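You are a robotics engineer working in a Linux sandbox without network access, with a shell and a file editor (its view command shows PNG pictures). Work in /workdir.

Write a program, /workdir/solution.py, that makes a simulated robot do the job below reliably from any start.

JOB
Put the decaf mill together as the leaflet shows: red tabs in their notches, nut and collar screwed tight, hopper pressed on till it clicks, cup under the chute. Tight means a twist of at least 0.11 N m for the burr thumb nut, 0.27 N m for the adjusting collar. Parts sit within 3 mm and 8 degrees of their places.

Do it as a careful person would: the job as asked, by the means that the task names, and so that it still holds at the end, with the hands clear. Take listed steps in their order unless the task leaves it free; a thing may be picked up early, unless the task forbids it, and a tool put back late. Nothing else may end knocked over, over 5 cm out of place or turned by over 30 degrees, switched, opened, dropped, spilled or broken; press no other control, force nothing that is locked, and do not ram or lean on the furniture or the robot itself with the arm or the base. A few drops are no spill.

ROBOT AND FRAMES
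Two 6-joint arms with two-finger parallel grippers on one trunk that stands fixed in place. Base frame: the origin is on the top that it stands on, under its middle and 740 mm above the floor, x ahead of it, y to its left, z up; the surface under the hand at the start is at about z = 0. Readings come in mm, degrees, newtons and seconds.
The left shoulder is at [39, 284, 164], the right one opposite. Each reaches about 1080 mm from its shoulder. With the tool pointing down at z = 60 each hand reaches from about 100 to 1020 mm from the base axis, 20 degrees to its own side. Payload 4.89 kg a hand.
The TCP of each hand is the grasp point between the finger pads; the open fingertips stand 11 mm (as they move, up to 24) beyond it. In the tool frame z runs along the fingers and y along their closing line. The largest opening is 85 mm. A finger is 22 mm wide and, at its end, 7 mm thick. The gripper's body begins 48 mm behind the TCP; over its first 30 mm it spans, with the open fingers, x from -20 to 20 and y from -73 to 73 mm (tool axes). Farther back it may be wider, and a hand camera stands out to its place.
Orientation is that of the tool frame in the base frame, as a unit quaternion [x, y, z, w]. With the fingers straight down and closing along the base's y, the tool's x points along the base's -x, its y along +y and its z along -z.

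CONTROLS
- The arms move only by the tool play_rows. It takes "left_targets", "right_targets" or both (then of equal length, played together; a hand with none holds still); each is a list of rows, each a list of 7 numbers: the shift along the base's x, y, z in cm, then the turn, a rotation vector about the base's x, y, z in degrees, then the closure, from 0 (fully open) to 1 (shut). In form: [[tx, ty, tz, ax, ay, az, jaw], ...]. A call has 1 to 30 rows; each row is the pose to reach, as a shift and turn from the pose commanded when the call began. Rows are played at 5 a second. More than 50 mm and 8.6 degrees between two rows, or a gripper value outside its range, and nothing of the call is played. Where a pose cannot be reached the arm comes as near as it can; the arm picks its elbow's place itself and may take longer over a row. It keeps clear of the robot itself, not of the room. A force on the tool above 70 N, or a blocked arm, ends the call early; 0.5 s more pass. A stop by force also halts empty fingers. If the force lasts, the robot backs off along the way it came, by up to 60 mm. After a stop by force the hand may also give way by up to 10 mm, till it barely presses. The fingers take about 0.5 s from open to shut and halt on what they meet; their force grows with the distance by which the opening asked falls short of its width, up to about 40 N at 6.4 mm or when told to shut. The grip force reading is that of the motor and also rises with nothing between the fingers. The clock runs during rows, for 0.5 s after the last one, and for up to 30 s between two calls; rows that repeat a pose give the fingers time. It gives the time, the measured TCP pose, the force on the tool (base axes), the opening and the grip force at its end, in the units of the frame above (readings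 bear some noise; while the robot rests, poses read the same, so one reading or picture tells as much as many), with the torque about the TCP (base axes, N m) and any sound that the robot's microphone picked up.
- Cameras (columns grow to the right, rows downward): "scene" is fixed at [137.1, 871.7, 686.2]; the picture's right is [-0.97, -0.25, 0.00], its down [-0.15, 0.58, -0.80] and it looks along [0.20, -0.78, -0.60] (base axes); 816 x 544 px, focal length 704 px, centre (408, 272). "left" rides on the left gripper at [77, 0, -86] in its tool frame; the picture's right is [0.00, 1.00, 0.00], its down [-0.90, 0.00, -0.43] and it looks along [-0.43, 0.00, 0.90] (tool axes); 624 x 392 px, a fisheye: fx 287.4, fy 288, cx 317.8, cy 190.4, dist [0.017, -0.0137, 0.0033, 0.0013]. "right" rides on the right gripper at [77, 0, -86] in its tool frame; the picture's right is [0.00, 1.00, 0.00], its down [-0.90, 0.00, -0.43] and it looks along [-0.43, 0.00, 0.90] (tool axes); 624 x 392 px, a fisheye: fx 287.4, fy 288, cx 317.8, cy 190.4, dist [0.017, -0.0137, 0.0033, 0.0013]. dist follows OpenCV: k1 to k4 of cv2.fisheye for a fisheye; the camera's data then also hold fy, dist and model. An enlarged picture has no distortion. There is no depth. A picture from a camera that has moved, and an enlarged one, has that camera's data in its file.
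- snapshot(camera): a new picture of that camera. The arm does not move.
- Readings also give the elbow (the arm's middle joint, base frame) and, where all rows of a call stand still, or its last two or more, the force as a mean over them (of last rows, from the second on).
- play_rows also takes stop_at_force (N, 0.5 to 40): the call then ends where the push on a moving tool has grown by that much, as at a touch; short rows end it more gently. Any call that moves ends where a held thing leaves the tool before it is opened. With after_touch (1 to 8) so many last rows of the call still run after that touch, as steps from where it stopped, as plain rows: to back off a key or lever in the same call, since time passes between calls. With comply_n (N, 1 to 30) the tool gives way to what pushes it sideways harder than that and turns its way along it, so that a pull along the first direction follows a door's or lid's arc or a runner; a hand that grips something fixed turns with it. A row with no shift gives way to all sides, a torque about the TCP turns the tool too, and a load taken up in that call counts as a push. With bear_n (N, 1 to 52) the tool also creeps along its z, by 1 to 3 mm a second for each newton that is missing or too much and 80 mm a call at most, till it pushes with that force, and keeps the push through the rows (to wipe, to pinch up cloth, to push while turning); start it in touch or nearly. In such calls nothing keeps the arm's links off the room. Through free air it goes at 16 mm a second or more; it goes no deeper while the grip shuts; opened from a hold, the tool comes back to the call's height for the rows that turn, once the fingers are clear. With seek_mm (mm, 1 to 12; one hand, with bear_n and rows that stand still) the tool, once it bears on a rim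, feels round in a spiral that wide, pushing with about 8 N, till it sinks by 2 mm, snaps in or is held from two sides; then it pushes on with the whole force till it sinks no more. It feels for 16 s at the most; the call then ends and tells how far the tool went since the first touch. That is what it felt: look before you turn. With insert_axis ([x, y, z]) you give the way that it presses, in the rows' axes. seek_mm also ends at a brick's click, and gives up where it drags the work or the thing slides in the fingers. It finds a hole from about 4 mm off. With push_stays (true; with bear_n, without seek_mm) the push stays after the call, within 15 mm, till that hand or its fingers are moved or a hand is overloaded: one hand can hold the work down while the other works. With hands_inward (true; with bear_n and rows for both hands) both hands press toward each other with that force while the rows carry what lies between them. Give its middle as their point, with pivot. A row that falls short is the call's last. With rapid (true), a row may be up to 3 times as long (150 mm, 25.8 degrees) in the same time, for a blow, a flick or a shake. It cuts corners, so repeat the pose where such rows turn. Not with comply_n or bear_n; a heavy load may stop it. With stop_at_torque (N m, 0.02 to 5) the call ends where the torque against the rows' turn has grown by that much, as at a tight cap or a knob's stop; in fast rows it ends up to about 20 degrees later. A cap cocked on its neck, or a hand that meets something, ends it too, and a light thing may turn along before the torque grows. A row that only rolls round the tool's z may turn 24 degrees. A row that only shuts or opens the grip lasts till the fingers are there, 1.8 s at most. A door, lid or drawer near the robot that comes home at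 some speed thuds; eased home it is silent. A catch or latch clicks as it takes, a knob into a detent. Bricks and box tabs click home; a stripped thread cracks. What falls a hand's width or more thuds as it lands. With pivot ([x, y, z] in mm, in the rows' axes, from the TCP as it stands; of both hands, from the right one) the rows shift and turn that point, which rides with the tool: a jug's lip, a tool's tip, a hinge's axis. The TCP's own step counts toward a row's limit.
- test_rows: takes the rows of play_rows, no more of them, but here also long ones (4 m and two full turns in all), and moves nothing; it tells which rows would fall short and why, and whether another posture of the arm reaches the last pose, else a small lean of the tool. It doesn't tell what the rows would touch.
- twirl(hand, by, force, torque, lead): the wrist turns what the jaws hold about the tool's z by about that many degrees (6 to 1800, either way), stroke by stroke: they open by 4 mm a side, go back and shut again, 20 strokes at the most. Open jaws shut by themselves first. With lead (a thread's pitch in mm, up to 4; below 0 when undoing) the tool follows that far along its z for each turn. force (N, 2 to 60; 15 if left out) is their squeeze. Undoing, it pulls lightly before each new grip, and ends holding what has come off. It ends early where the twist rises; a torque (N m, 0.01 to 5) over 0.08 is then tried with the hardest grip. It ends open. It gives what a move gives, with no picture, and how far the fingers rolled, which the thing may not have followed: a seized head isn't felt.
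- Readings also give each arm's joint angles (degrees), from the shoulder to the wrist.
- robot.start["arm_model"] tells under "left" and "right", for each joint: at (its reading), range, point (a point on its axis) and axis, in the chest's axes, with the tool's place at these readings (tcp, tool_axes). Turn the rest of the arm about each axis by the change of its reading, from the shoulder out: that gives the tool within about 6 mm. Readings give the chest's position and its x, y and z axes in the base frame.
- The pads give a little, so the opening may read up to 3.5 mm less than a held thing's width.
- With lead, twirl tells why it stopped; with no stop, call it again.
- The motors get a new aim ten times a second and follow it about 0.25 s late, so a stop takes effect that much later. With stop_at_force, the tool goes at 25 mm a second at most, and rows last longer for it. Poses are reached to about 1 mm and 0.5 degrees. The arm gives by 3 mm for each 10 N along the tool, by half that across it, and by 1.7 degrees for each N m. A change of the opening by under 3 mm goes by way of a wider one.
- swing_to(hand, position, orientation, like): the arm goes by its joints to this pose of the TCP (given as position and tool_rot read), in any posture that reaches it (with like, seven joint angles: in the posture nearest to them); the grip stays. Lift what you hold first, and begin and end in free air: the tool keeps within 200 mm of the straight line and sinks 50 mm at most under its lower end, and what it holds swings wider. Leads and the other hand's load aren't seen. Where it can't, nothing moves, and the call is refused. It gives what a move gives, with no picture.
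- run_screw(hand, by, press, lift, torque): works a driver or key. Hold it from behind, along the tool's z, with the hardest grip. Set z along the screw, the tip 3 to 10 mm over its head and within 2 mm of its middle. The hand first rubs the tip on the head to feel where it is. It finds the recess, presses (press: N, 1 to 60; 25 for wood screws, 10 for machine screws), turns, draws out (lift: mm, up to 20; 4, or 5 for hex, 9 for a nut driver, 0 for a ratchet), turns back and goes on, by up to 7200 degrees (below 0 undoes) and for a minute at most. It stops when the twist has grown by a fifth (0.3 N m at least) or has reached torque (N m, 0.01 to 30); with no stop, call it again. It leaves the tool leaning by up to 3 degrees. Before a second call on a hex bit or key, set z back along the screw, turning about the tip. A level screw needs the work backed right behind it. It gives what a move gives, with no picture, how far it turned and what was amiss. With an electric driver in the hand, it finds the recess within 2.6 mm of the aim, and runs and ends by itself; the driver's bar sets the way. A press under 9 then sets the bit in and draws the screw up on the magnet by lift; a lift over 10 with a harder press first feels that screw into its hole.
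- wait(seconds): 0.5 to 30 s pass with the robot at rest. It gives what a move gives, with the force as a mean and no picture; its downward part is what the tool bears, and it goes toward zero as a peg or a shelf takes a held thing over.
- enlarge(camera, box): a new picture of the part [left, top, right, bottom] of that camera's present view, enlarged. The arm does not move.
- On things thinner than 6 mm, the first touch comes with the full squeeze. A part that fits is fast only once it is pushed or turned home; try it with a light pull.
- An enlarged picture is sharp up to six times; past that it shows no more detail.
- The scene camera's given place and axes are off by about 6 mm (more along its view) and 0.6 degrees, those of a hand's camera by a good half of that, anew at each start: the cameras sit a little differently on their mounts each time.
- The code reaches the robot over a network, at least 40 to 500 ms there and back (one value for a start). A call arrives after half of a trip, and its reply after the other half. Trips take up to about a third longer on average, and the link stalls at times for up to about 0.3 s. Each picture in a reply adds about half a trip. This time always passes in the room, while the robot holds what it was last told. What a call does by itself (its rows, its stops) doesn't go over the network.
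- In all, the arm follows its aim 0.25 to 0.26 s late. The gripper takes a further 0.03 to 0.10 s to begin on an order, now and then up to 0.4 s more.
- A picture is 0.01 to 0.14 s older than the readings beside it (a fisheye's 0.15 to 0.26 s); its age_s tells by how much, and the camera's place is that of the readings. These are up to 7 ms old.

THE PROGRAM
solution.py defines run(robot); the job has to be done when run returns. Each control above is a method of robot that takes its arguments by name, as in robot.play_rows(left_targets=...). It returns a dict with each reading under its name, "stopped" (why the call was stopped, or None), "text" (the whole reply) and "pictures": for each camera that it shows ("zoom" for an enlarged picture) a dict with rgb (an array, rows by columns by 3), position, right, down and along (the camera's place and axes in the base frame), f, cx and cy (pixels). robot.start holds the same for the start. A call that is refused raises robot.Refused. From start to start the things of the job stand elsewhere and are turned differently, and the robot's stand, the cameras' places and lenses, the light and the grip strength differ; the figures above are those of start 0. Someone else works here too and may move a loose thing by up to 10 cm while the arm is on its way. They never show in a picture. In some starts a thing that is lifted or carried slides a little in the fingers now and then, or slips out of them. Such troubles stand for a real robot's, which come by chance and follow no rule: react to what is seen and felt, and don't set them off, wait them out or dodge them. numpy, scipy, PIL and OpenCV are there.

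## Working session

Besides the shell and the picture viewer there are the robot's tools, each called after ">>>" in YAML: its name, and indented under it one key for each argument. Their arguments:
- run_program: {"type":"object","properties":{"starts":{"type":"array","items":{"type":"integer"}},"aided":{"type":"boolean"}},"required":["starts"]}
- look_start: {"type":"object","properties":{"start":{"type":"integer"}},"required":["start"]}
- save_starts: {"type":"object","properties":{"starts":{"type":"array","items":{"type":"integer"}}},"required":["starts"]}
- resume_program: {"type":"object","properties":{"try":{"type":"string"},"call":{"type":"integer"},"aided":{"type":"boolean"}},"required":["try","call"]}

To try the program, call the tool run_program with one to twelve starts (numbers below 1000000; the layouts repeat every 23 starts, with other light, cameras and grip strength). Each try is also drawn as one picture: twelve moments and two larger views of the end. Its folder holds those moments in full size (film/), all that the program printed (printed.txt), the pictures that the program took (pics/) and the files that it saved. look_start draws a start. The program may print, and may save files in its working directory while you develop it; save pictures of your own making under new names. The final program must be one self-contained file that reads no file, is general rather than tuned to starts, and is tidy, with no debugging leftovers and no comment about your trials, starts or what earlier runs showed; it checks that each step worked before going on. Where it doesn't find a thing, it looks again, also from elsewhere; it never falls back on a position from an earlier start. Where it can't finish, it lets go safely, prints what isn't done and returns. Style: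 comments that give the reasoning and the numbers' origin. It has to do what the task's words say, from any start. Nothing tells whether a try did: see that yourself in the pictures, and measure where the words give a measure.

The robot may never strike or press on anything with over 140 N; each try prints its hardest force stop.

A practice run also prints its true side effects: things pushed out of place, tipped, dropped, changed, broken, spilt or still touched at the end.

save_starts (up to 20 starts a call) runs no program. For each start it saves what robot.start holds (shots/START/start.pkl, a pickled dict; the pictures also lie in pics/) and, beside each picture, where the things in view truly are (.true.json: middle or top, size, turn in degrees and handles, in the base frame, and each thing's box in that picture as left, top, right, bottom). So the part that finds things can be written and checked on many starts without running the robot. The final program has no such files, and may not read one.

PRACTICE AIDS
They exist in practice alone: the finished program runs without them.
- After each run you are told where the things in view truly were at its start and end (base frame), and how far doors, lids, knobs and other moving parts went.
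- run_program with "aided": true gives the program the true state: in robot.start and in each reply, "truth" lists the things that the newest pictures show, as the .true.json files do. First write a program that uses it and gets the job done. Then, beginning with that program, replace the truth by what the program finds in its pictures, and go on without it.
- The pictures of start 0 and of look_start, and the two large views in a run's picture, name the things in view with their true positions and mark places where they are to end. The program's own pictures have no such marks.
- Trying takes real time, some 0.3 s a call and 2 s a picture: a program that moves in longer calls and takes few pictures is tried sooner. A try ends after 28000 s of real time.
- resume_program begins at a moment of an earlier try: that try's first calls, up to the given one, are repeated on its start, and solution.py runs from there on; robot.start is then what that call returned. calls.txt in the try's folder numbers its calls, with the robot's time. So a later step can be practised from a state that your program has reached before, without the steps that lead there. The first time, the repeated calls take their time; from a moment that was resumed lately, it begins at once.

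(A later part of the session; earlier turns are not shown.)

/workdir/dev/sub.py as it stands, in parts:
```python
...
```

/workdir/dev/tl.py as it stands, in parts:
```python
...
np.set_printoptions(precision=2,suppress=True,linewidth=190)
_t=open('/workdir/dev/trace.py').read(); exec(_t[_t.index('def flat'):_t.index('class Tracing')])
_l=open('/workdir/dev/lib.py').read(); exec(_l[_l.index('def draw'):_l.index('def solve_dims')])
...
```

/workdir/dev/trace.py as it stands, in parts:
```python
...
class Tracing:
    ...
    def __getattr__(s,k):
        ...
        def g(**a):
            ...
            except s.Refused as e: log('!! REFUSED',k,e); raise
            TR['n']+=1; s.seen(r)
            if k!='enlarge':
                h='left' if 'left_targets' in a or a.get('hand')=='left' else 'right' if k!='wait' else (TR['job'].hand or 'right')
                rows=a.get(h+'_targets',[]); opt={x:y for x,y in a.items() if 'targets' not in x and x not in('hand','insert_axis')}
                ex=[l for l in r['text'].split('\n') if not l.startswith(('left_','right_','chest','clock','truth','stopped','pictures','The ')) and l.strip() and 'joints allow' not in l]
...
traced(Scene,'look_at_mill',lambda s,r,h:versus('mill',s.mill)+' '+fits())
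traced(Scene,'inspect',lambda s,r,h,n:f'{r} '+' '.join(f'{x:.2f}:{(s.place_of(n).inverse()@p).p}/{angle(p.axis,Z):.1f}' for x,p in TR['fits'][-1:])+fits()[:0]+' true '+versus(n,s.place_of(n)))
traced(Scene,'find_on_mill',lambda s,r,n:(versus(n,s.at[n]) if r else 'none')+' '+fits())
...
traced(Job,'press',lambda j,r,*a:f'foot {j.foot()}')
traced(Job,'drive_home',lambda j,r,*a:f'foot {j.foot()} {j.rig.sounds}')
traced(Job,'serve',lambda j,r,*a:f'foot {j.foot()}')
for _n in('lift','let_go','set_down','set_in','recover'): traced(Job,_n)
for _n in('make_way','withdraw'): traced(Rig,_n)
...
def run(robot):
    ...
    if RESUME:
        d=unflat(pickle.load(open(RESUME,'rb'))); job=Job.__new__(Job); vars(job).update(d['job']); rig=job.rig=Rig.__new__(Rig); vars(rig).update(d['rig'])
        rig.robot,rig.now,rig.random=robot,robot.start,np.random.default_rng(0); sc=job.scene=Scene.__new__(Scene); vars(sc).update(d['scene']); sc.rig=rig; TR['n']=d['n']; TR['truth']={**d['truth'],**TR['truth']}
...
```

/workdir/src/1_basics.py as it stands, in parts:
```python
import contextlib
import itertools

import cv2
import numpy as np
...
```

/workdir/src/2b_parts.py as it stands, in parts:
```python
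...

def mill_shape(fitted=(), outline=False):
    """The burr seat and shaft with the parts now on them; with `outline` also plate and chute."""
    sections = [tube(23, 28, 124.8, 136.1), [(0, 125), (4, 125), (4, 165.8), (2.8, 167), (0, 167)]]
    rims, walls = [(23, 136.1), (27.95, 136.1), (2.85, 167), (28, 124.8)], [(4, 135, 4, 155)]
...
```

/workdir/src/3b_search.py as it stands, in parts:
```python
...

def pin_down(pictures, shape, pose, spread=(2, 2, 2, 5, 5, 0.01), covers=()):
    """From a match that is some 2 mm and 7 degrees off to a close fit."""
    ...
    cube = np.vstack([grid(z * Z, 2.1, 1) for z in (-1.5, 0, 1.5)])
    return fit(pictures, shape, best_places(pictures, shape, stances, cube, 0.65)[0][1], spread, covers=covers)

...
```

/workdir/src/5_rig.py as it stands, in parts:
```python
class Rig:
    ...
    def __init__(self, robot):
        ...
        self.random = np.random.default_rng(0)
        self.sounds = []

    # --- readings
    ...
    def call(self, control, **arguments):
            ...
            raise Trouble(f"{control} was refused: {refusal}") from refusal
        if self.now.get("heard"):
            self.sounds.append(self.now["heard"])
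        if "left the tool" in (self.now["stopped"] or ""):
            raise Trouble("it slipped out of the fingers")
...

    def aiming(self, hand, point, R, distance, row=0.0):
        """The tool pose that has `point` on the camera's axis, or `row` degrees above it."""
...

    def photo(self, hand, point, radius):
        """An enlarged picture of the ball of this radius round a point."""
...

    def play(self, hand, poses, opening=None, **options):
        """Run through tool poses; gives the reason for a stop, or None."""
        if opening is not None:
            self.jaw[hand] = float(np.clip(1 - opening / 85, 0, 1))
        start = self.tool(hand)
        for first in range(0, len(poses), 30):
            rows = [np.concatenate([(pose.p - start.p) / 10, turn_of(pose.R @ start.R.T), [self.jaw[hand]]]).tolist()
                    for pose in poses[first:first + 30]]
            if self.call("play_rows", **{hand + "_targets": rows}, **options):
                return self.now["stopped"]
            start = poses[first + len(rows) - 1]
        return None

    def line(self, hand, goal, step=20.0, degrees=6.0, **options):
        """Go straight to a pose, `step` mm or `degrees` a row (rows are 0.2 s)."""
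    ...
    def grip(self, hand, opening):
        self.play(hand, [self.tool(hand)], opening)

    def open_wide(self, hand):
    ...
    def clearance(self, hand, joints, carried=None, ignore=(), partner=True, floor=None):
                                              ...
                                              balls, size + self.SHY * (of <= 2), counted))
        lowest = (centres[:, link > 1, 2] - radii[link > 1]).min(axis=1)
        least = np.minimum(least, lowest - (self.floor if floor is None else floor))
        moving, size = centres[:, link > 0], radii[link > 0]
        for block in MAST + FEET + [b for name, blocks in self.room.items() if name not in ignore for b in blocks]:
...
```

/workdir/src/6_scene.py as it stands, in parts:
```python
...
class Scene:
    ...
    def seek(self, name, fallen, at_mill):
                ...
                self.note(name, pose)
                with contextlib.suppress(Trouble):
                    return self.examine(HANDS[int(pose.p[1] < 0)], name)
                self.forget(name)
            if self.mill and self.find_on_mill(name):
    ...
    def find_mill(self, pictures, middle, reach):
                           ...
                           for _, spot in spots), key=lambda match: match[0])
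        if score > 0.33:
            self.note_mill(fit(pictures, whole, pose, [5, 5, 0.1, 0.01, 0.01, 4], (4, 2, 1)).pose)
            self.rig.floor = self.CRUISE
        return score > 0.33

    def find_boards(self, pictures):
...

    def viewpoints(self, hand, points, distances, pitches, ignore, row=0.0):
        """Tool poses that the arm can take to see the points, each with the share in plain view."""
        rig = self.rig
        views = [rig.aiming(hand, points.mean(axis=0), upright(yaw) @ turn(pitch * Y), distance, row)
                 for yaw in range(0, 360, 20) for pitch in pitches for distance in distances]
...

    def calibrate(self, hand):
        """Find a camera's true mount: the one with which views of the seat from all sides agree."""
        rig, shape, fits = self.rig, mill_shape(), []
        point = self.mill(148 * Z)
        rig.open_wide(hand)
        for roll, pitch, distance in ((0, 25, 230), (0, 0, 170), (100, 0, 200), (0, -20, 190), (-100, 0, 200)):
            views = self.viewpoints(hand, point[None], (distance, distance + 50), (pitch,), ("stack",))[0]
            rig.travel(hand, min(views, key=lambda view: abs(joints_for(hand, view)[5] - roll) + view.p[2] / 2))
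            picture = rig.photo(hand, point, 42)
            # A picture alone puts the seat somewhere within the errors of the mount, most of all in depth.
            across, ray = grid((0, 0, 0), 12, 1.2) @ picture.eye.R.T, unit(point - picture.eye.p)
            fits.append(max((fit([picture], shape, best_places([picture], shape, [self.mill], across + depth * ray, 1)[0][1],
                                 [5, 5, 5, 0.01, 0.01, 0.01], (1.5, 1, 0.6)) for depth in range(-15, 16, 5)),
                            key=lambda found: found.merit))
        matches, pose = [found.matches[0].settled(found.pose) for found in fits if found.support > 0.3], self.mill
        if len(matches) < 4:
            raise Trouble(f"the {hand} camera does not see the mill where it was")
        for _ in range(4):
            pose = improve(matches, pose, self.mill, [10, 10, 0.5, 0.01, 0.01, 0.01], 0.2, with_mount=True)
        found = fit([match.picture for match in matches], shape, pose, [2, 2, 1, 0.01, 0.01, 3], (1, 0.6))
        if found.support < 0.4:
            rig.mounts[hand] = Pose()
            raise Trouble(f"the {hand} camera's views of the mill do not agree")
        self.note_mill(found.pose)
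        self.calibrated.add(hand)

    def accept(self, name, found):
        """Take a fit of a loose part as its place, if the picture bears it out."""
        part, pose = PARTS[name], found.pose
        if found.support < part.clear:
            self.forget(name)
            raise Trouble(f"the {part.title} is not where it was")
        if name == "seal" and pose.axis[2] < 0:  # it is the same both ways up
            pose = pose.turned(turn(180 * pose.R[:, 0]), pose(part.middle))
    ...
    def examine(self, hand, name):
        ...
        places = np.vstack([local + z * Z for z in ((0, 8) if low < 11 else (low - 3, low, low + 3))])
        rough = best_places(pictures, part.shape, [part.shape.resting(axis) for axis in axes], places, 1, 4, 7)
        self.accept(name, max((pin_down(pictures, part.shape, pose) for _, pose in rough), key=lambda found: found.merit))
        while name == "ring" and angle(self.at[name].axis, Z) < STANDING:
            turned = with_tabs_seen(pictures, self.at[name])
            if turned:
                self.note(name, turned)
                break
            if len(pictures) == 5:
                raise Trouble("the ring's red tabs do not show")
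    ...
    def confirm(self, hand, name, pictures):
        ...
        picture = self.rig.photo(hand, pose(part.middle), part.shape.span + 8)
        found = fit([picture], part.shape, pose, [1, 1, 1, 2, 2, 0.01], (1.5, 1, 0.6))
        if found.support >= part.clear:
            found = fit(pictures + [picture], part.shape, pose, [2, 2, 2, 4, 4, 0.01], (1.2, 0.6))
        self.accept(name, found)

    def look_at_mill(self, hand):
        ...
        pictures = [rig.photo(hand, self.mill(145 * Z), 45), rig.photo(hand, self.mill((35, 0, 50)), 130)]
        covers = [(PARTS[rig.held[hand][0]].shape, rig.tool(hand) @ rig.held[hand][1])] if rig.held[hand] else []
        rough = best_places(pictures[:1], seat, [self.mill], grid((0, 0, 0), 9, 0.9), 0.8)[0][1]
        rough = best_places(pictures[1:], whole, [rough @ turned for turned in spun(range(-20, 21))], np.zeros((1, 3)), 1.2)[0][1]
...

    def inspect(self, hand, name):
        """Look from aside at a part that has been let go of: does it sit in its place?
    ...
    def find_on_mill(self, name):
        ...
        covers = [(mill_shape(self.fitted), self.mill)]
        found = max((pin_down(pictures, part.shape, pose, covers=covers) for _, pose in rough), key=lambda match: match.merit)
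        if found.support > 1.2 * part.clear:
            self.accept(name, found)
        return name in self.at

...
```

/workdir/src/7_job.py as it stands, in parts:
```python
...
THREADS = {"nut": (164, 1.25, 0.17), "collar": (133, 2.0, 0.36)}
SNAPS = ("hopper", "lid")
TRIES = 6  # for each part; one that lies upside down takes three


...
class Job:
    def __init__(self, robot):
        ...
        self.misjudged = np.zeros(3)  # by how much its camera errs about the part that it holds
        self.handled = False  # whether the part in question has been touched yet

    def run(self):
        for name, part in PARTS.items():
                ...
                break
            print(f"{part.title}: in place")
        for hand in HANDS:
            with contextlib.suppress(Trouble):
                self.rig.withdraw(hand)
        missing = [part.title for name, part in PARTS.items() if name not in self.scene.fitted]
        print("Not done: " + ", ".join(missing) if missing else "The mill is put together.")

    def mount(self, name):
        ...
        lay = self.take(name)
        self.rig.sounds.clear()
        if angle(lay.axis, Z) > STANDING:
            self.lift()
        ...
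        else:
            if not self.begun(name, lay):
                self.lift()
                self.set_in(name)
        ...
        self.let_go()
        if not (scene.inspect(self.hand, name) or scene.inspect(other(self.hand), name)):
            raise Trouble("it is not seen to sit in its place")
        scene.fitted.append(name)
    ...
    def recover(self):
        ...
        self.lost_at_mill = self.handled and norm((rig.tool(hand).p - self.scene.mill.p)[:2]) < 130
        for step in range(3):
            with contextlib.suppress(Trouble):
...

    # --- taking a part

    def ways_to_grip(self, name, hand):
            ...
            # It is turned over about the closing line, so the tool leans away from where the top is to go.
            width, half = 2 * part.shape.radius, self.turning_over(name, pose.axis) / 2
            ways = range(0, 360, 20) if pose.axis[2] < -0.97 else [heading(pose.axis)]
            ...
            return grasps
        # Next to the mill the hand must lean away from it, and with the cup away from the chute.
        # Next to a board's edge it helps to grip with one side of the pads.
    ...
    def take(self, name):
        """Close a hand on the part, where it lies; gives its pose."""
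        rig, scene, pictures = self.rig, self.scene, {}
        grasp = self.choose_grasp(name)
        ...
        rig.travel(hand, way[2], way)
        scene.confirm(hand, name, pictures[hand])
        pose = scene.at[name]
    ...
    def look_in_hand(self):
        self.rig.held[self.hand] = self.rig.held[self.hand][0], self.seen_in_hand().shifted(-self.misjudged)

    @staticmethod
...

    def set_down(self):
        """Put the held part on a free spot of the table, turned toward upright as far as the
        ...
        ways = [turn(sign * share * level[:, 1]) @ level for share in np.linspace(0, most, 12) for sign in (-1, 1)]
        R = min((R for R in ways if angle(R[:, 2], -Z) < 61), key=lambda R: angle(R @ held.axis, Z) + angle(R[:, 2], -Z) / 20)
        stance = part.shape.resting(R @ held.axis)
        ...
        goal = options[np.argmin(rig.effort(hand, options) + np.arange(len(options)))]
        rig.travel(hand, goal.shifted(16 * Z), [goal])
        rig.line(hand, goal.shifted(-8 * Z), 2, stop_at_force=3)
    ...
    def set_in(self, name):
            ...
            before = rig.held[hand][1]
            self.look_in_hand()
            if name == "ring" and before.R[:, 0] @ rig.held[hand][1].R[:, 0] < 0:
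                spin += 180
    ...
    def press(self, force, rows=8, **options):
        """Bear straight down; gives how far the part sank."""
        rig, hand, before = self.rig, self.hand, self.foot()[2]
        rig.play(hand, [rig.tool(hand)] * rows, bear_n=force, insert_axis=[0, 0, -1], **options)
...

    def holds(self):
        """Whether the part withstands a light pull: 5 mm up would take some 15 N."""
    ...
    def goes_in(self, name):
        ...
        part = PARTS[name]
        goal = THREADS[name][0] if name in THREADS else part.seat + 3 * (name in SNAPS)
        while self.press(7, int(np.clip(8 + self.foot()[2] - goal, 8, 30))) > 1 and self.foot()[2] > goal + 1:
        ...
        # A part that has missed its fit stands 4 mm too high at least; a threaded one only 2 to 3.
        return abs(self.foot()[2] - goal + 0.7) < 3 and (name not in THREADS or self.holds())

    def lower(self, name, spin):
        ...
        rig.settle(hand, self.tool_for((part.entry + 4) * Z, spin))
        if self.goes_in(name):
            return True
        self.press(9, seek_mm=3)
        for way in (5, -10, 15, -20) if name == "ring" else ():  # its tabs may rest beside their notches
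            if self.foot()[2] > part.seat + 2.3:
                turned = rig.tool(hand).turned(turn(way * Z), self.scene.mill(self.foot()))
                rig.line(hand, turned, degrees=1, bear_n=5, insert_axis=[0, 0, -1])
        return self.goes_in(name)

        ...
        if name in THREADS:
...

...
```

```bash
cd /workdir && cat > dev/c7.py <<'E'
exec(open('/workdir/dev/tl.py').read())
import re
R={}
for s in map(int,sys.argv[1:]):
    run=f'026_start{s}'; al=load(run); cp=sorted(glob.glob(f'runs/{run}/cp_*.pkl'),key=os.path.getmtime)[0]
    sc=Scene.__new__(Scene); sc.table_tone=unflat(pickle.load(open(cp,'rb')))['scene']['table_tone']
    if not sc.table_tone: continue
    for i,k in enumerate(al[:-2]):
        if k.why.endswith('examine') and al[i+1].why.endswith('examine') and al[i+1].n==k.n+2 and not(al[i-1].why.endswith('examine') and al[i-1].n==k.n-2):
            n=k.part; pics=[k.pic,al[i+1].pic]; t=al[i+1].truth[n]; g=k.at.get(n)
            if g is None: continue
            true=norm(g(PARTS[n].middle)-t['centre'])<14
            P=Pose(np.array(t['centre'])-PARTS[n].middle) if true and t['tilt']<30 else g
            b=sc.likeness(pics,n)(P.R,P.p[None])[0]
            off=[np.median((tone(p.colours(P(PARTS[n].skin)))-sc.table_tone[p.hand]-PARTS[n].tone)/PARTS[n].tone_spread,axis=0) for p in pics]
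            R.setdefault((n,true),[]).append(round(float(b),2)); k._p=al[i+1]._p=None
for k in sorted(R): print(k,sorted(R[k]))
E
python3 dev/c7.py 0 1 2 3 4 5 6 7 8 11 22
```

```text
('collar', True) [0.27, 0.32, 0.33, 0.35, 0.38, 0.39, 0.45]
('cone', False) [0.14, 0.17, 0.2, 0.23, 0.31, 0.31, 0.32]
('cone', True) [0.19, 0.21, 0.23, 0.25, 0.26, 0.29, 0.33, 0.33, 0.33, 0.34, 0.37]
('cup', True) [0.25, 0.26, 0.26, 0.28, 0.29, 0.29, 0.31, 0.31, 0.32, 0.33, 0.34, 0.36, 0.36, 0.36, 0.37, 0.38]
('hopper', True) [0.27, 0.32, 0.34, 0.34, 0.34, 0.35, 0.37, 0.37, 0.38, 0.39, 0.39]
('lid', True) [0.36, 0.36, 0.38, 0.38, 0.39, 0.39, 0.4, 0.4, 0.41, 0.41, 0.42, 0.42, 0.42, 0.42, 0.42, 0.43, 0.43, 0.43, 0.43, 0.43, 0.44, 0.44, 0.44, 0.45, 0.45, 0.45, 0.45, 0.46, 0.47, 0.47, 0.48]
('nut', False) [0.0, 0.02, 0.02, 0.03, 0.03, 0.03, 0.03, 0.03, 0.03, 0.03, 0.05, 0.07, 0.08, 0.08, 0.08, 0.09]
('nut', True) [0.15, 0.24, 0.26, 0.27, 0.31, 0.33, 0.33, 0.34, 0.36]
('ring', True) [0.23, 0.28, 0.3, 0.31, 0.34, 0.36]
('seal', True) [0.25, 0.28, 0.32, 0.32, 0.35, 0.38]
('sweeper', False) [0.16, 0.16, 0.17, 0.19, 0.38, 0.38, 0.39]
('sweeper', True) [0.17, 0.24, 0.3, 0.34, 0.35, 0.38, 0.38, 0.38, 0.39, 0.42, 0.42, 0.42, 0.45]
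```

```bash
cd /workdir && cp -r src src_v1 && cat > /tmp/e1.py <<'E'
exec(open('/workdir/dev/sub.py').read())
sub('src/1_basics.py',("import itertools\n","import itertools\nimport re\n"))
R='src/5_rig.py'
sub(R,
("        self.sounds = []\n","""        self.at_rest = True
        self.latched = False  # by ear: the hopper snaps as its catch takes, and pops as it lets go
"""),
("""        if self.now.get("heard"):
            self.sounds.append(self.now["heard"])
""","""        self.at_rest = control == "wait"
        for sound in re.findall("snap|pop", str(self.now.get("heard"))):
            self.latched = sound == "snap"
"""),
(between(R,"    def aiming(","    def photo("),'''    def aiming(self, hand, point, R, distance, up=0.0, right=0.0):
        """The tool pose that has `point` on the camera's axis, or so many degrees off it."""
        return Pose(point - R @ self.camera[hand](distance * (turn(up * X + right * Y) @ Z)), R)

    def rest(self):
        """A picture is 0.2 s older than its readings, and after a move the arm still settles."""
        if not self.at_rest:
            self.call("wait", seconds=0.5)

    def enlarge(self, hand, box):
        self.rest()
        box = np.clip(np.round(box), 0, [624, 392, 624, 392]).astype(int).tolist()
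        data = self.robot.enlarge(camera=hand, box=box)["pictures"]["zoom"]
        # The camera's place and the TCP's are read with biases of their own, up to a millimetre
        # apart, so all goes by the TCP's. The camera's axes, though, come with more digits.
        tool = Pose(self.tool(hand).p, camera_pose(data).R @ self.camera[hand].R.T)
        return Picture({**data, "position": tool(self.camera[hand].p)}, hand, self.mounts, tool, self.gap(hand))

'''),
(between(R,"    def play(","    def line("),'''    def rows(self, hand, start, poses):
        return {hand + "_targets": [[*((pose.p - start.p) / 10).tolist(), *turn_of(pose.R @ start.R.T).tolist(), self.jaw[hand]]
                                    for pose in poses]}

    def allows(self, hand, poses):
        """Whether the robot's own guard would let the tool through these poses."""
        return "every row is in reach" in self.robot.test_rows(**self.rows(hand, self.tool(hand), poses))["text"]

    def play(self, hand, poses, **options):
        """Run through tool poses; gives the reason for a stop, or None."""
        poses = [self.tool(hand), *poses]
        for first in range(1, len(poses), 30):
            if self.call("play_rows", **self.rows(hand, poses[first - 1], poses[first:first + 30]), **options):
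                break
        return self.now["stopped"]

'''),
('''        self.play(hand, [self.tool(hand)], opening)
''','''        self.jaw[hand] = float(np.clip(1 - opening / 85, 0, 1))
        self.play(hand, [self.tool(hand)])

    def bear(self, hand, force, poses, **options):
        """Bear straight down through these poses, and then take the load off again."""
        self.play(hand, poses, bear_n=force, insert_axis=[0, 0, -1], **options)
        # The arm has given way: by 3 mm for 10 N along the tool, and by half that across it.
        tool = self.tool(hand)
        self.play(hand, [tool.shifted(tool.R @ (self.force(hand) @ tool.R * [0.15, 0.15, 0.3]))])
'''),
('''        lowest = (centres[:, link > 1, 2] - radii[link > 1]).min(axis=1)
        least = np.minimum(least, lowest - (self.floor if floor is None else floor))
''','''        floor = self.floor if floor is None else floor
        floors = np.where(radii > 8, max(floor, BOARD_BOX[1][2]), floor)  # only the fingertips go lower than a board
        least = np.minimum(least, (centres[:, :, 2] - radii - floors)[:, link > 1].min(axis=1))
'''))

S='src/6_scene.py'
sub(S,
('''        if score > 0.33:
            self.note_mill(fit(pictures, whole, pose, [5, 5, 0.1, 0.01, 0.01, 4], (4, 2, 1)).pose)
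            self.rig.floor = self.CRUISE
        return score > 0.33
''','''        if score < 0.33:
            return False
        pose = fit(pictures, whole, pose, [5, 5, 0.1, 0.01, 0.01, 4], (4, 2, 1)).pose
        # Unless it has been moved, its place is better known from close by.
        if self.mill is None or max(norm(pose(x * X) - self.mill(x * X)) for x in (0, HOLDER)) > 6:
            self.note_mill(pose)
        self.rig.floor = self.CRUISE
        return True
'''),
("ignore, row=0.0):","ignore, off_axis=()):"),
("turn(pitch * Y), distance, row)","turn(pitch * Y), distance, *off_axis)"),
(between(S,"    def calibrate(","    def accept("),'''    def calibrate(self, hand):
        """Find a camera's true mount: the one with which views of the seat agree. They are taken
        from all sides, from near and far, and with the seat in the middle or far off to a side."""
        rig, shape, fits = self.rig, mill_shape(), []
        point = self.mill(148 * Z)
        rig.open_wide(hand)
        for roll, pitch, distance, *off_axis in ((0, 25, 340), (0, 0, 150), (100, 5, 270, 12, 30), (100, 0, 190),
                                                 (0, -20, 190), (-100, 0, 190), (-100, 5, 270, 12, -30)):
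            views = self.viewpoints(hand, point[None], (distance, distance + 50), (pitch,), ("stack",), off_axis)[0]
            rig.travel(hand, min(views, key=lambda view: abs(joints_for(hand, view)[5] - roll) + view.p[2] / 2))
            picture = rig.photo(hand, point, 42)
            # A picture alone puts the seat somewhere within the errors of the mount, most of all in depth.
            across, ray = grid((0, 0, 0), 15, 1.2) @ picture.eye.R.T, unit(point - picture.eye.p)
            fits.append(max((fit([picture], shape, best_places([picture], shape, [self.mill], across + depth * ray, 1)[0][1],
                                 [5, 5, 5, 0.01, 0.01, 2], (1.5, 1, 0.6)) for depth in range(-18, 19, 6)),
                            key=lambda found: found.merit))
        matches, pose = [found.matches[0].settled(found.pose) for found in fits if found.support > 0.4], self.mill
        if len(matches) < 5:
            raise Trouble(f"the {hand} camera does not see the mill where it was")
        for _ in range(4):
            pose = improve(matches, pose, self.mill, [10, 10, 0.3, 0.01, 0.01, 2], 0.2, with_mount=True)
        found = fit([match.picture for match in matches], shape, pose, [2, 2, 1, 0.01, 0.01, 3], (1, 0.6))
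        if found.support < 0.4:
            rig.mounts[hand] = Pose()
            raise Trouble(f"the {hand} camera's views of the mill do not agree")
        self.note_mill(found.pose)
        self.calibrated.add(hand)

    def covers(self, pose):
        """What may hide a loose part at this pose: the mill, if the part is on it."""
        return [(mill_shape(self.fitted), self.mill)] if pose.p[2] > 100 else []

'''),
('''    def accept(self, name, found):
        """Take a fit of a loose part as its place, if the picture bears it out."""
        part, pose = PARTS[name], found.pose
        if found.support < part.clear:
''','''    def accept(self, name, found):
        """Take a fit of a loose part as its place, if the pictures bear out its edges and colour."""
        part, pose = PARTS[name], found.pose
        likeness = self.likeness([match.picture for match in found.matches], name)(pose.R, pose.p[None])[0]
        if found.support < 1.2 * part.clear or likeness < 0.1 * (pose.p[2] < 100):
'''),
(between(S,'''        rough = best_places(pictures, part.shape, [part.shape.resting(axis) for axis in axes], places, 1, 4, 7)''','''        while name == "ring"'''),
'''        rough = best_places(pictures, part.shape, [part.shape.resting(axis) for axis in axes], places, 1, 4, 7)
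        rough, covers = [guess] + [pose for _, pose in rough], self.covers(guess)
        found = max((pin_down(pictures, part.shape, pose, covers) for pose in rough), key=lambda match: match.merit)
        while part.clear < found.support < 1.4 * part.clear and len(pictures) < 4:
            pictures.append(next(source))  # a chance likeness does not last from other sides
            found = max((pin_down(pictures, part.shape, pose, covers) for pose in rough), key=lambda match: match.merit)
        self.accept(name, found)
'''),
('''        found = fit([picture], part.shape, pose, [1, 1, 1, 2, 2, 0.01], (1.5, 1, 0.6))
        if found.support >= part.clear:
            found = fit(pictures + [picture], part.shape, pose, [2, 2, 2, 4, 4, 0.01], (1.2, 0.6))
''','''        found = fit([picture], part.shape, pose, [1, 1, 1, 2, 2, 0.01], (1.5, 1, 0.6), self.covers(pose))
        if found.support >= part.clear:
            found = fit(pictures + [picture], part.shape, pose, [2, 2, 2, 4, 4, 0.01], (1.2, 0.6), self.covers(pose))
'''),
('''        covers = [(PARTS[rig.held[hand][0]].shape, rig.tool(hand) @ rig.held[hand][1])] if rig.held[hand] else []
''','''        covers = [(PARTS[rig.held[hand][0]].shape, rig.tool(hand) @ rig.held[hand][1])]
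'''),
('''    def inspect(self, hand, name):''','''    def look_at_holder(self, hand):
        """Measure the cup's place by the plate's edges round it, looking past the cup in the hand."""
        rig, place = self.rig, self.place_of("cup")
        points = place([(x, y, 2) for x in (0, 23, 46) for y in (-54, 0, 54)])
        views, plain = self.viewpoints(hand, points, (210, 250, 300), (-15, 0, 15, 30), (), (20,))
        heights = np.array([view.p[2] for view in views])
        rig.travel(hand, views[np.argmax(6 * plain - heights / 150 - rig.effort(hand, views) / 300)])
        picture = rig.photo(hand, place(10 * X), 80)
        covers = [(mill_shape(self.fitted), self.mill), (PARTS["cup"].shape, picture.tool @ rig.held[hand][1])]
        rough = best_places([picture], APRON, [place @ turned for turned in spun(range(-4, 5))], grid((0, 0, 0), 8, 1), 1)[0][1]
        found = fit([picture], APRON, rough, [2, 2, 0.1, 0.01, 0.01, 1], (1.6, 1, 0.7), covers)
        if found.support < 0.3:
            raise Trouble("the mill is not where it was")
        self.note_mill(found.pose @ Pose(-HOLDER * X))

    def inspect(self, hand, name):'''),
("pin_down(pictures, part.shape, pose, covers=covers) for _, pose in rough","pin_down(pictures, part.shape, pose, covers) for _, pose in rough"),
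('''        if found.support > 1.2 * part.clear:
            self.accept(name, found)
''','''        with contextlib.suppress(Trouble):
            self.accept(name, found)
'''))
sub('src/3b_search.py',("def pin_down(pictures, shape, pose, spread=(2, 2, 2, 5, 5, 0.01), covers=()):","def pin_down(pictures, shape, pose, covers):"),
("[0][1], spread, covers=covers)","[0][1], [2, 2, 2, 5, 5, 0.01],\n               covers=covers)"))
sub('src/2b_parts.py',('''

def mill_shape(''','''# The plate's edges and the half-round ridge that holds the cup, seen from the cup's place.
RIDGE = circle(30.5, 5, 24)[7:18]
APRON = Shape(lines=[((46, -48, z), (46, 48, z)) for z in (-13, -0.8)] + list(zip(RIDGE, RIDGE[1:]))
              + [((-36, s * 54.3, z), (40, s * 54.3, z)) for s in (-1, 1) for z in (-13, -0.8)],
              boxes=[((-140, -53.8, -13.5), (45.5, 53.8, -1))])


def mill_shape('''))

J='src/7_job.py'
sub(J,
('''SNAPS = ("hopper", "lid")
TRIES = 6  # for each part; one that lies upside down takes three
''','''TRIES = 8  # for each part; one that lies upside down takes three
LEAN_OVER, LEAN_UNDER = 58, 36  # how far the hand can lean at the table, its camera over or under it
'''),
('''        self.handled = False  # whether the part in question has been touched yet
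''','''        self.handled = False  # whether the part in question has been touched yet
        self.lost_at_mill = False  # and whether it was over the mill when that went wrong
'''),
('''            print(f"{part.title}: in place")
''','''            print(f"{part.title}: in place")
            for _ in range(3):
                if "hopper" in self.scene.fitted and not self.rig.latched:
                    with contextlib.suppress(Trouble):
                        self.click_again()
'''),
('''        print("Not done: " + ", ".join(missing)''','''        if "hopper" in self.scene.fitted and not self.rig.latched:
            missing.append("the hopper's click")
        print("Not done: " + ", ".join(missing)'''),
("        self.rig.sounds.clear()\n",""),
("            if not self.begun(name, lay):\n","            if not (self.begun(name, lay) and self.goes_in(name)):\n"),
('''        if not (scene.inspect(self.hand, name) or scene.inspect(other(self.hand), name)):
''','''        # The clear hopper hardly shows on the mill, but its click says that it is in its place.
        if not (name == "hopper" or scene.inspect(self.hand, name) or scene.inspect(other(self.hand), name)):
'''),
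(between(J,"        for step in range(3):","    # --- taking"),'''        for attempt in range(4):
            with contextlib.suppress(Trouble):
                rig.call("wait", seconds=1.0)  # for what has fallen to come to rest
                if rig.held[hand] and rig.gap(hand) > self.grasp.width - 5 and attempt < 3:
                    name, pose = rig.held[hand][0], rig.tool(hand) @ rig.held[hand][1]
                    if attempt == 2:  # no free spot can be reached: down, till it rests on something
                        rig.line(hand, rig.tool(hand).shifted(-Z * pose.p[2]), 4, stop_at_force=3)
                    elif not self.begun(name, pose):
                        self.lift()
                        return self.set_down()
                return self.let_go()

'''),
(between(J,"            width, half = 2","        # Next to the mill the hand"),'''            width, needed = 2 * part.shape.radius, self.turning_over(name, pose.axis)
            ways = range(0, 360, 20) if pose.axis[2] < -0.97 else [heading(pose.axis)]
            for way, lean, side in itertools.product(ways, (0, 15, 27, 36, 46, 56), (0, 180)):
                R = turn(way * Z) @ turn(lean * Y) @ upright(side)
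                tool = Pose(pose(part.waist) - R[:, 2] * (tip_reach(width) - min(part.shape.radius / 3, 8)), R)
                turned = min(lean + (LEAN_OVER if side else LEAN_UNDER), needed)
                grasps.append(Grasp(hand, pose.inverse() @ tool, width, (turned - needed) / 2 - abs(lean - needed / 2) / 10))
            return grasps
'''),
(between(J,"        rig, scene, pictures = self.rig, self.scene, {}","        scene.confirm("),'''        rig, scene, pictures, hand = self.rig, self.scene, {}, None
        for _ in range(8):
            grasp = self.choose_grasp(name, hand)
            self.hand = hand = grasp.hand
            if hand not in pictures:  # a hand goes only by what its own camera has seen
                pictures[hand] = scene.examine(hand, name)
                continue
            self.grasp, way = grasp, self.approach(name, grasp.on(scene.at[name], scene.slabs())[0])
            self.failed.append((hand, way[0].R))
            rig.travel(hand, way[0], way)
            rig.grip(hand, grasp.opening)
            if rig.allows(hand, way):
                break
        else:
            raise Trouble("the arm cannot get down to it")
        rig.glide(hand, way[2], stop_at_force=6)
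'''),
('''        self.rig.held[self.hand] = self.rig.held[self.hand][0], self.seen_in_hand().shifted(-self.misjudged)
''','''        (name, held), seen = self.rig.held[self.hand], self.seen_in_hand().shifted(-self.misjudged)
        # The clear hopper's faint edges place it worse than its grasp does, unless it has slid far.
        if name != "hopper" or norm(seen.p - held.p) > 2.5 or angle(seen.axis, held.axis) > 3:
            self.rig.held[self.hand] = name, seen
'''),
(between(J,"        R = min((R for R in ways if angle","        rig.travel(hand, goal.shifted(16"),'''        R = min((R for R in ways if angle(R[:, 2], -Z) < 1 + (LEAN_OVER if R[2, 0] > 0 else LEAN_UNDER) or R is ways[0]),
                key=lambda R: angle(R @ held.axis, Z) + angle(R[:, 2], -Z) / 20)
        goal = self.free_spot(Pose(part.shape.resting(R @ held.axis).p - R @ held.p, R), part.shape.span)
'''),
('''    def set_down(self):''','''    def free_spot(self, tool, size):
        """A roomy, level spot nearby for a part of this size. `tool` is the tool's pose when the
        part rests on the origin; gives its pose at the spot."""
        rig, scene, hand = self.rig, self.scene, self.hand
        spots, rim = scene.on_ground(grid((330, 0, 0), (210, 350), 35)), circle(size + 18, 0, 12)
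        spots = spots[[np.ptp(scene.on_ground(spot + rim)[:, 2]) == 0 and spot[2] < 10 for spot in spots]]
        space = np.min([block.distance(spots + 5 * Z) for block in MAST + FEET + sum(rig.room.values(), [])], axis=0)
        merit = np.minimum(space, 130) - np.linalg.norm(spots - rig.tool(hand).p, axis=1) / 10
        ranked = [spots[k] for k in np.argsort(-merit) if space[k] > size + 15]
        for enough in (14, 4):
            for spot in ranked:
                options = [Pose(spot) @ turned @ tool for turned in spun(range(0, 360, 30))]
                room = np.min([rig.rate(hand, [option.shifted(rise * Z) for option in options], partner=False, floor=-20,
                                        carried=hand_balls(rig.gap(hand) + 8)) for rise in (0, 50, 110)], axis=0)
                if room.max() > enough:
                    options = list(itertools.compress(options, room > enough))
                    return options[np.argmin(rig.effort(hand, options))]
        raise Trouble("there is no free spot to put it down")

    def set_down(self):'''),
(between(J,"        rig, hand, before = self.rig, self.hand, self.foot()[2]","    def holds("),'''        before = self.foot()[2]
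        self.rig.bear(self.hand, force, [self.rig.tool(self.hand)] * rows, **options)
        return before - self.foot()[2]

'''),
('''part.seat + 3 * (name in SNAPS)''','''part.seat + 3 * (name == "hopper")'''),
('''        return abs(self.foot()[2] - goal + 0.7) < 3 and (name not in THREADS or self.holds())
''','''        return part.seat - 3.5 < self.foot()[2] < goal + 2.3 and (name not in THREADS or self.holds())
'''),
('''        if self.goes_in(name):
            return True
''','''        if name == "lid":  # at 3 mm a second, as a knock on its rim unlatches the hopper
            rig.line(hand, self.tool_for((part.seat - 1) * Z, spin), 0.6, stop_at_force=2)
        if self.goes_in(name):
            return True
'''),
('''                turned = rig.tool(hand).turned(turn(way * Z), self.scene.mill(self.foot()))
                rig.line(hand, turned, degrees=1, bear_n=5, insert_axis=[0, 0, -1])
''','''                tool, foot = rig.tool(hand), self.scene.mill(self.foot())
                rig.bear(hand, 5, [tool.turned(turn(degrees * Z), foot) for degrees in np.linspace(0, way, abs(way))])
'''),
(between(J,"    def drive_home(","    def screw("),'''    def drive_home(self, name):
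        if name in THREADS:
            self.screw(name)
        for force in (12, 18, 24) if name in ("hopper", "lid") else ():
            if not self.rig.latched:
                self.press(force)
        if name == "hopper" and not self.rig.latched:
            raise Trouble("it does not click home")

    def click_again(self):
        """A push from aside can unlatch the hopper. Press it home with the fingertips: on its rim
        or, shut, on the knob of its lid."""
        rig, scene = self.rig, self.scene
        opening = 0 if "lid" in scene.fitted else 68
        place = scene.mill.p + Z * (scene.top() + tip_reach(opening) + 12)
        hand, tool = max(((hand, Pose(place, upright(yaw))) for hand in HANDS for yaw in range(0, 360, 30)), key=lambda pair:
                         min(rig.rate(pair[0], [pair[1]], partner=False, ignore=("stack",))[0], 25) + (pair[0] == self.hand))
        rig.travel(hand, tool.shifted(30 * Z), [tool])
        rig.grip(hand, opening)
        rig.glide(hand, tool, 8, stop_at_force=5)
        rig.settle(hand, tool)
        rig.bear(hand, 13, [rig.tool(hand)] * 14)
        rig.glide(hand, tool.shifted(30 * Z), 8)

'''),
(between(J,"        views, plain = scene.viewpoints(hand, scene.mill(circle(30, 147","        self.look_in_hand()\n        merit"),'''        scene.look_at_holder(hand)
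'''))
T='dev/trace.py'
sub(T,("f'foot {j.foot()} {j.rig.sounds}'","f'foot {j.foot()} latched {j.rig.latched}'"),
("traced(Scene,'inspect'","traced(Scene,'look_at_holder',lambda s,r,h:versus('mill',s.mill)+' '+fits())\ntraced(Rig,'allows',lambda s,r,*a:r)\ntraced(Scene,'inspect'"),
("'set_in','recover')","'set_in','recover','click_again')"),
("            TR['n']+=1; s.seen(r)\n            if k!='enlarge':","            TR['n']+=1; s.seen(r)\n            if k=='test_rows': log('. test',r['text'][:300].replace('\\n',' | '))\n            elif k!='enlarge' and not(k=='wait' and a['seconds']==.5 and not r.get('heard') and not r['stopped']):"),
("vars(rig).update(d['rig'])","rig.at_rest=False; rig.latched='hopper' in d['scene']['fitted']; vars(rig).update(d['rig'])"))
E
python3 /tmp/e1.py && dev/build.sh dev/trace.py && sed -n '/def set_down/,/# --- at the mill/p' src/7_job.py; cat dev/g2.py | head -40
```

```text
    def set_down(self):
        """Put the held part on a free spot of the table, turned toward upright as far as the
        hand can lean."""
        rig, scene, hand = self.rig, self.scene, self.hand
        name, held = rig.held[hand]
        part, tool = PARTS[name], rig.tool(hand)
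        level = swing(tool.R[:, 1], tool.R[:, 1] * [1, 1, 0]) @ tool.R
        axis = level @ held.axis
        most = self.turning_over(name, axis) if angle(axis, Z) > STANDING else angle(axis, Z)
        ways = [turn(sign * share * level[:, 1]) @ level for share in np.linspace(0, most, 12) for sign in (-1, 1)]
        R = min((R for R in ways if angle(R[:, 2], -Z) < 1 + (LEAN_OVER if R[2, 0] > 0 else LEAN_UNDER) or R is ways[0]),
                key=lambda R: angle(R @ held.axis, Z) + angle(R[:, 2], -Z) / 20)
        goal = self.free_spot(Pose(part.shape.resting(R @ held.axis).p - R @ held.p, R), part.shape.span)
        rig.travel(hand, goal.shifted(16 * Z), [goal])
        rig.line(hand, goal.shifted(-8 * Z), 2, stop_at_force=3)
        pose = rig.tool(hand) @ held
        self.let_go()
        settled = Z if angle(pose.axis, Z) < 75 else unit(pose.axis * [1, 1, 0])
        scene.note(name, part.shape.resting(settled).shifted(scene.on_ground(pose(part.middle)[None])[0]))

    # --- at the mill
exec(open('/workdir/dev/lib.py').read())
import re,collections
D=[]
for s in (14,20): D+=pickle.load(open(f'runs/023_start{s}/guard.pkl','rb'))
hb=hand_balls(85)
names=['col']*4+['sh']*4+['up']*10+['elb']*4+['fore']*10+['w1']*4+['w2']*4+['w3']*3+['body','body','cam','cam','cable','body']+['fing']*(len(hb)-6); names=np.array(names)
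G=list(dict.fromkeys(names))
good=collections.defaultdict(list); bad=[]
for h,way,qo,r in D:
    t=r['text']; m=re.search(r'\(row (\d+): ([^;]*); short by ([\d.]+)',t)
    if m and 'joint' in m[2]: continue
    c,rad,l=arm_balls(h,way,hb); c2,r2,l2=arm_balls(other(h),qo,hb); C={}
    for a in G[2:]:
        for b in G: C['oth',a,b]=Rig._apart(c,rad,names==a,c2,r2,names==b)
    for a in G[5:]:
        for b in G[:3]: C['own',a,b]=Rig._apart(c,rad,names==a,c,rad,names==b)
    for k,b in enumerate(MAST): C['mast',k]=(b.distance(c[:,l>0])-rad[l>0]).min(axis=1)
    n=30 if m is None else int(m[1])-1
    for k in C: good[k].append(C[k][:n].min() if n else 999)
    if m and n: bad.append((m[2],float(m[3]),{k:(C[k][n-1],C[k][n]) for k in C}))
ub={k:np.sort(v)[1] for k,v in good.items()}
res=collections.defaultdict(list)
for why,sh,C in bad:
    ks=[k for k in C if (k[0]=='oth')==('other' in why)]
    k=min(ks,key=lambda k:C[k][1]-min(ub[k],30)); res[k].append((*C[k],sh))
for k in sorted(res,key=str):
    v=np.array(res[k])
    if len(v)>2: print(k,len(v),'ub %.0f'%ub[k],'lastgood',np.percentile(v[:,0],[10,50,90]),'firstbad',np.percentile(v[:,1],[10,50,90,100]),'short',np.median(v[:,2]))
```

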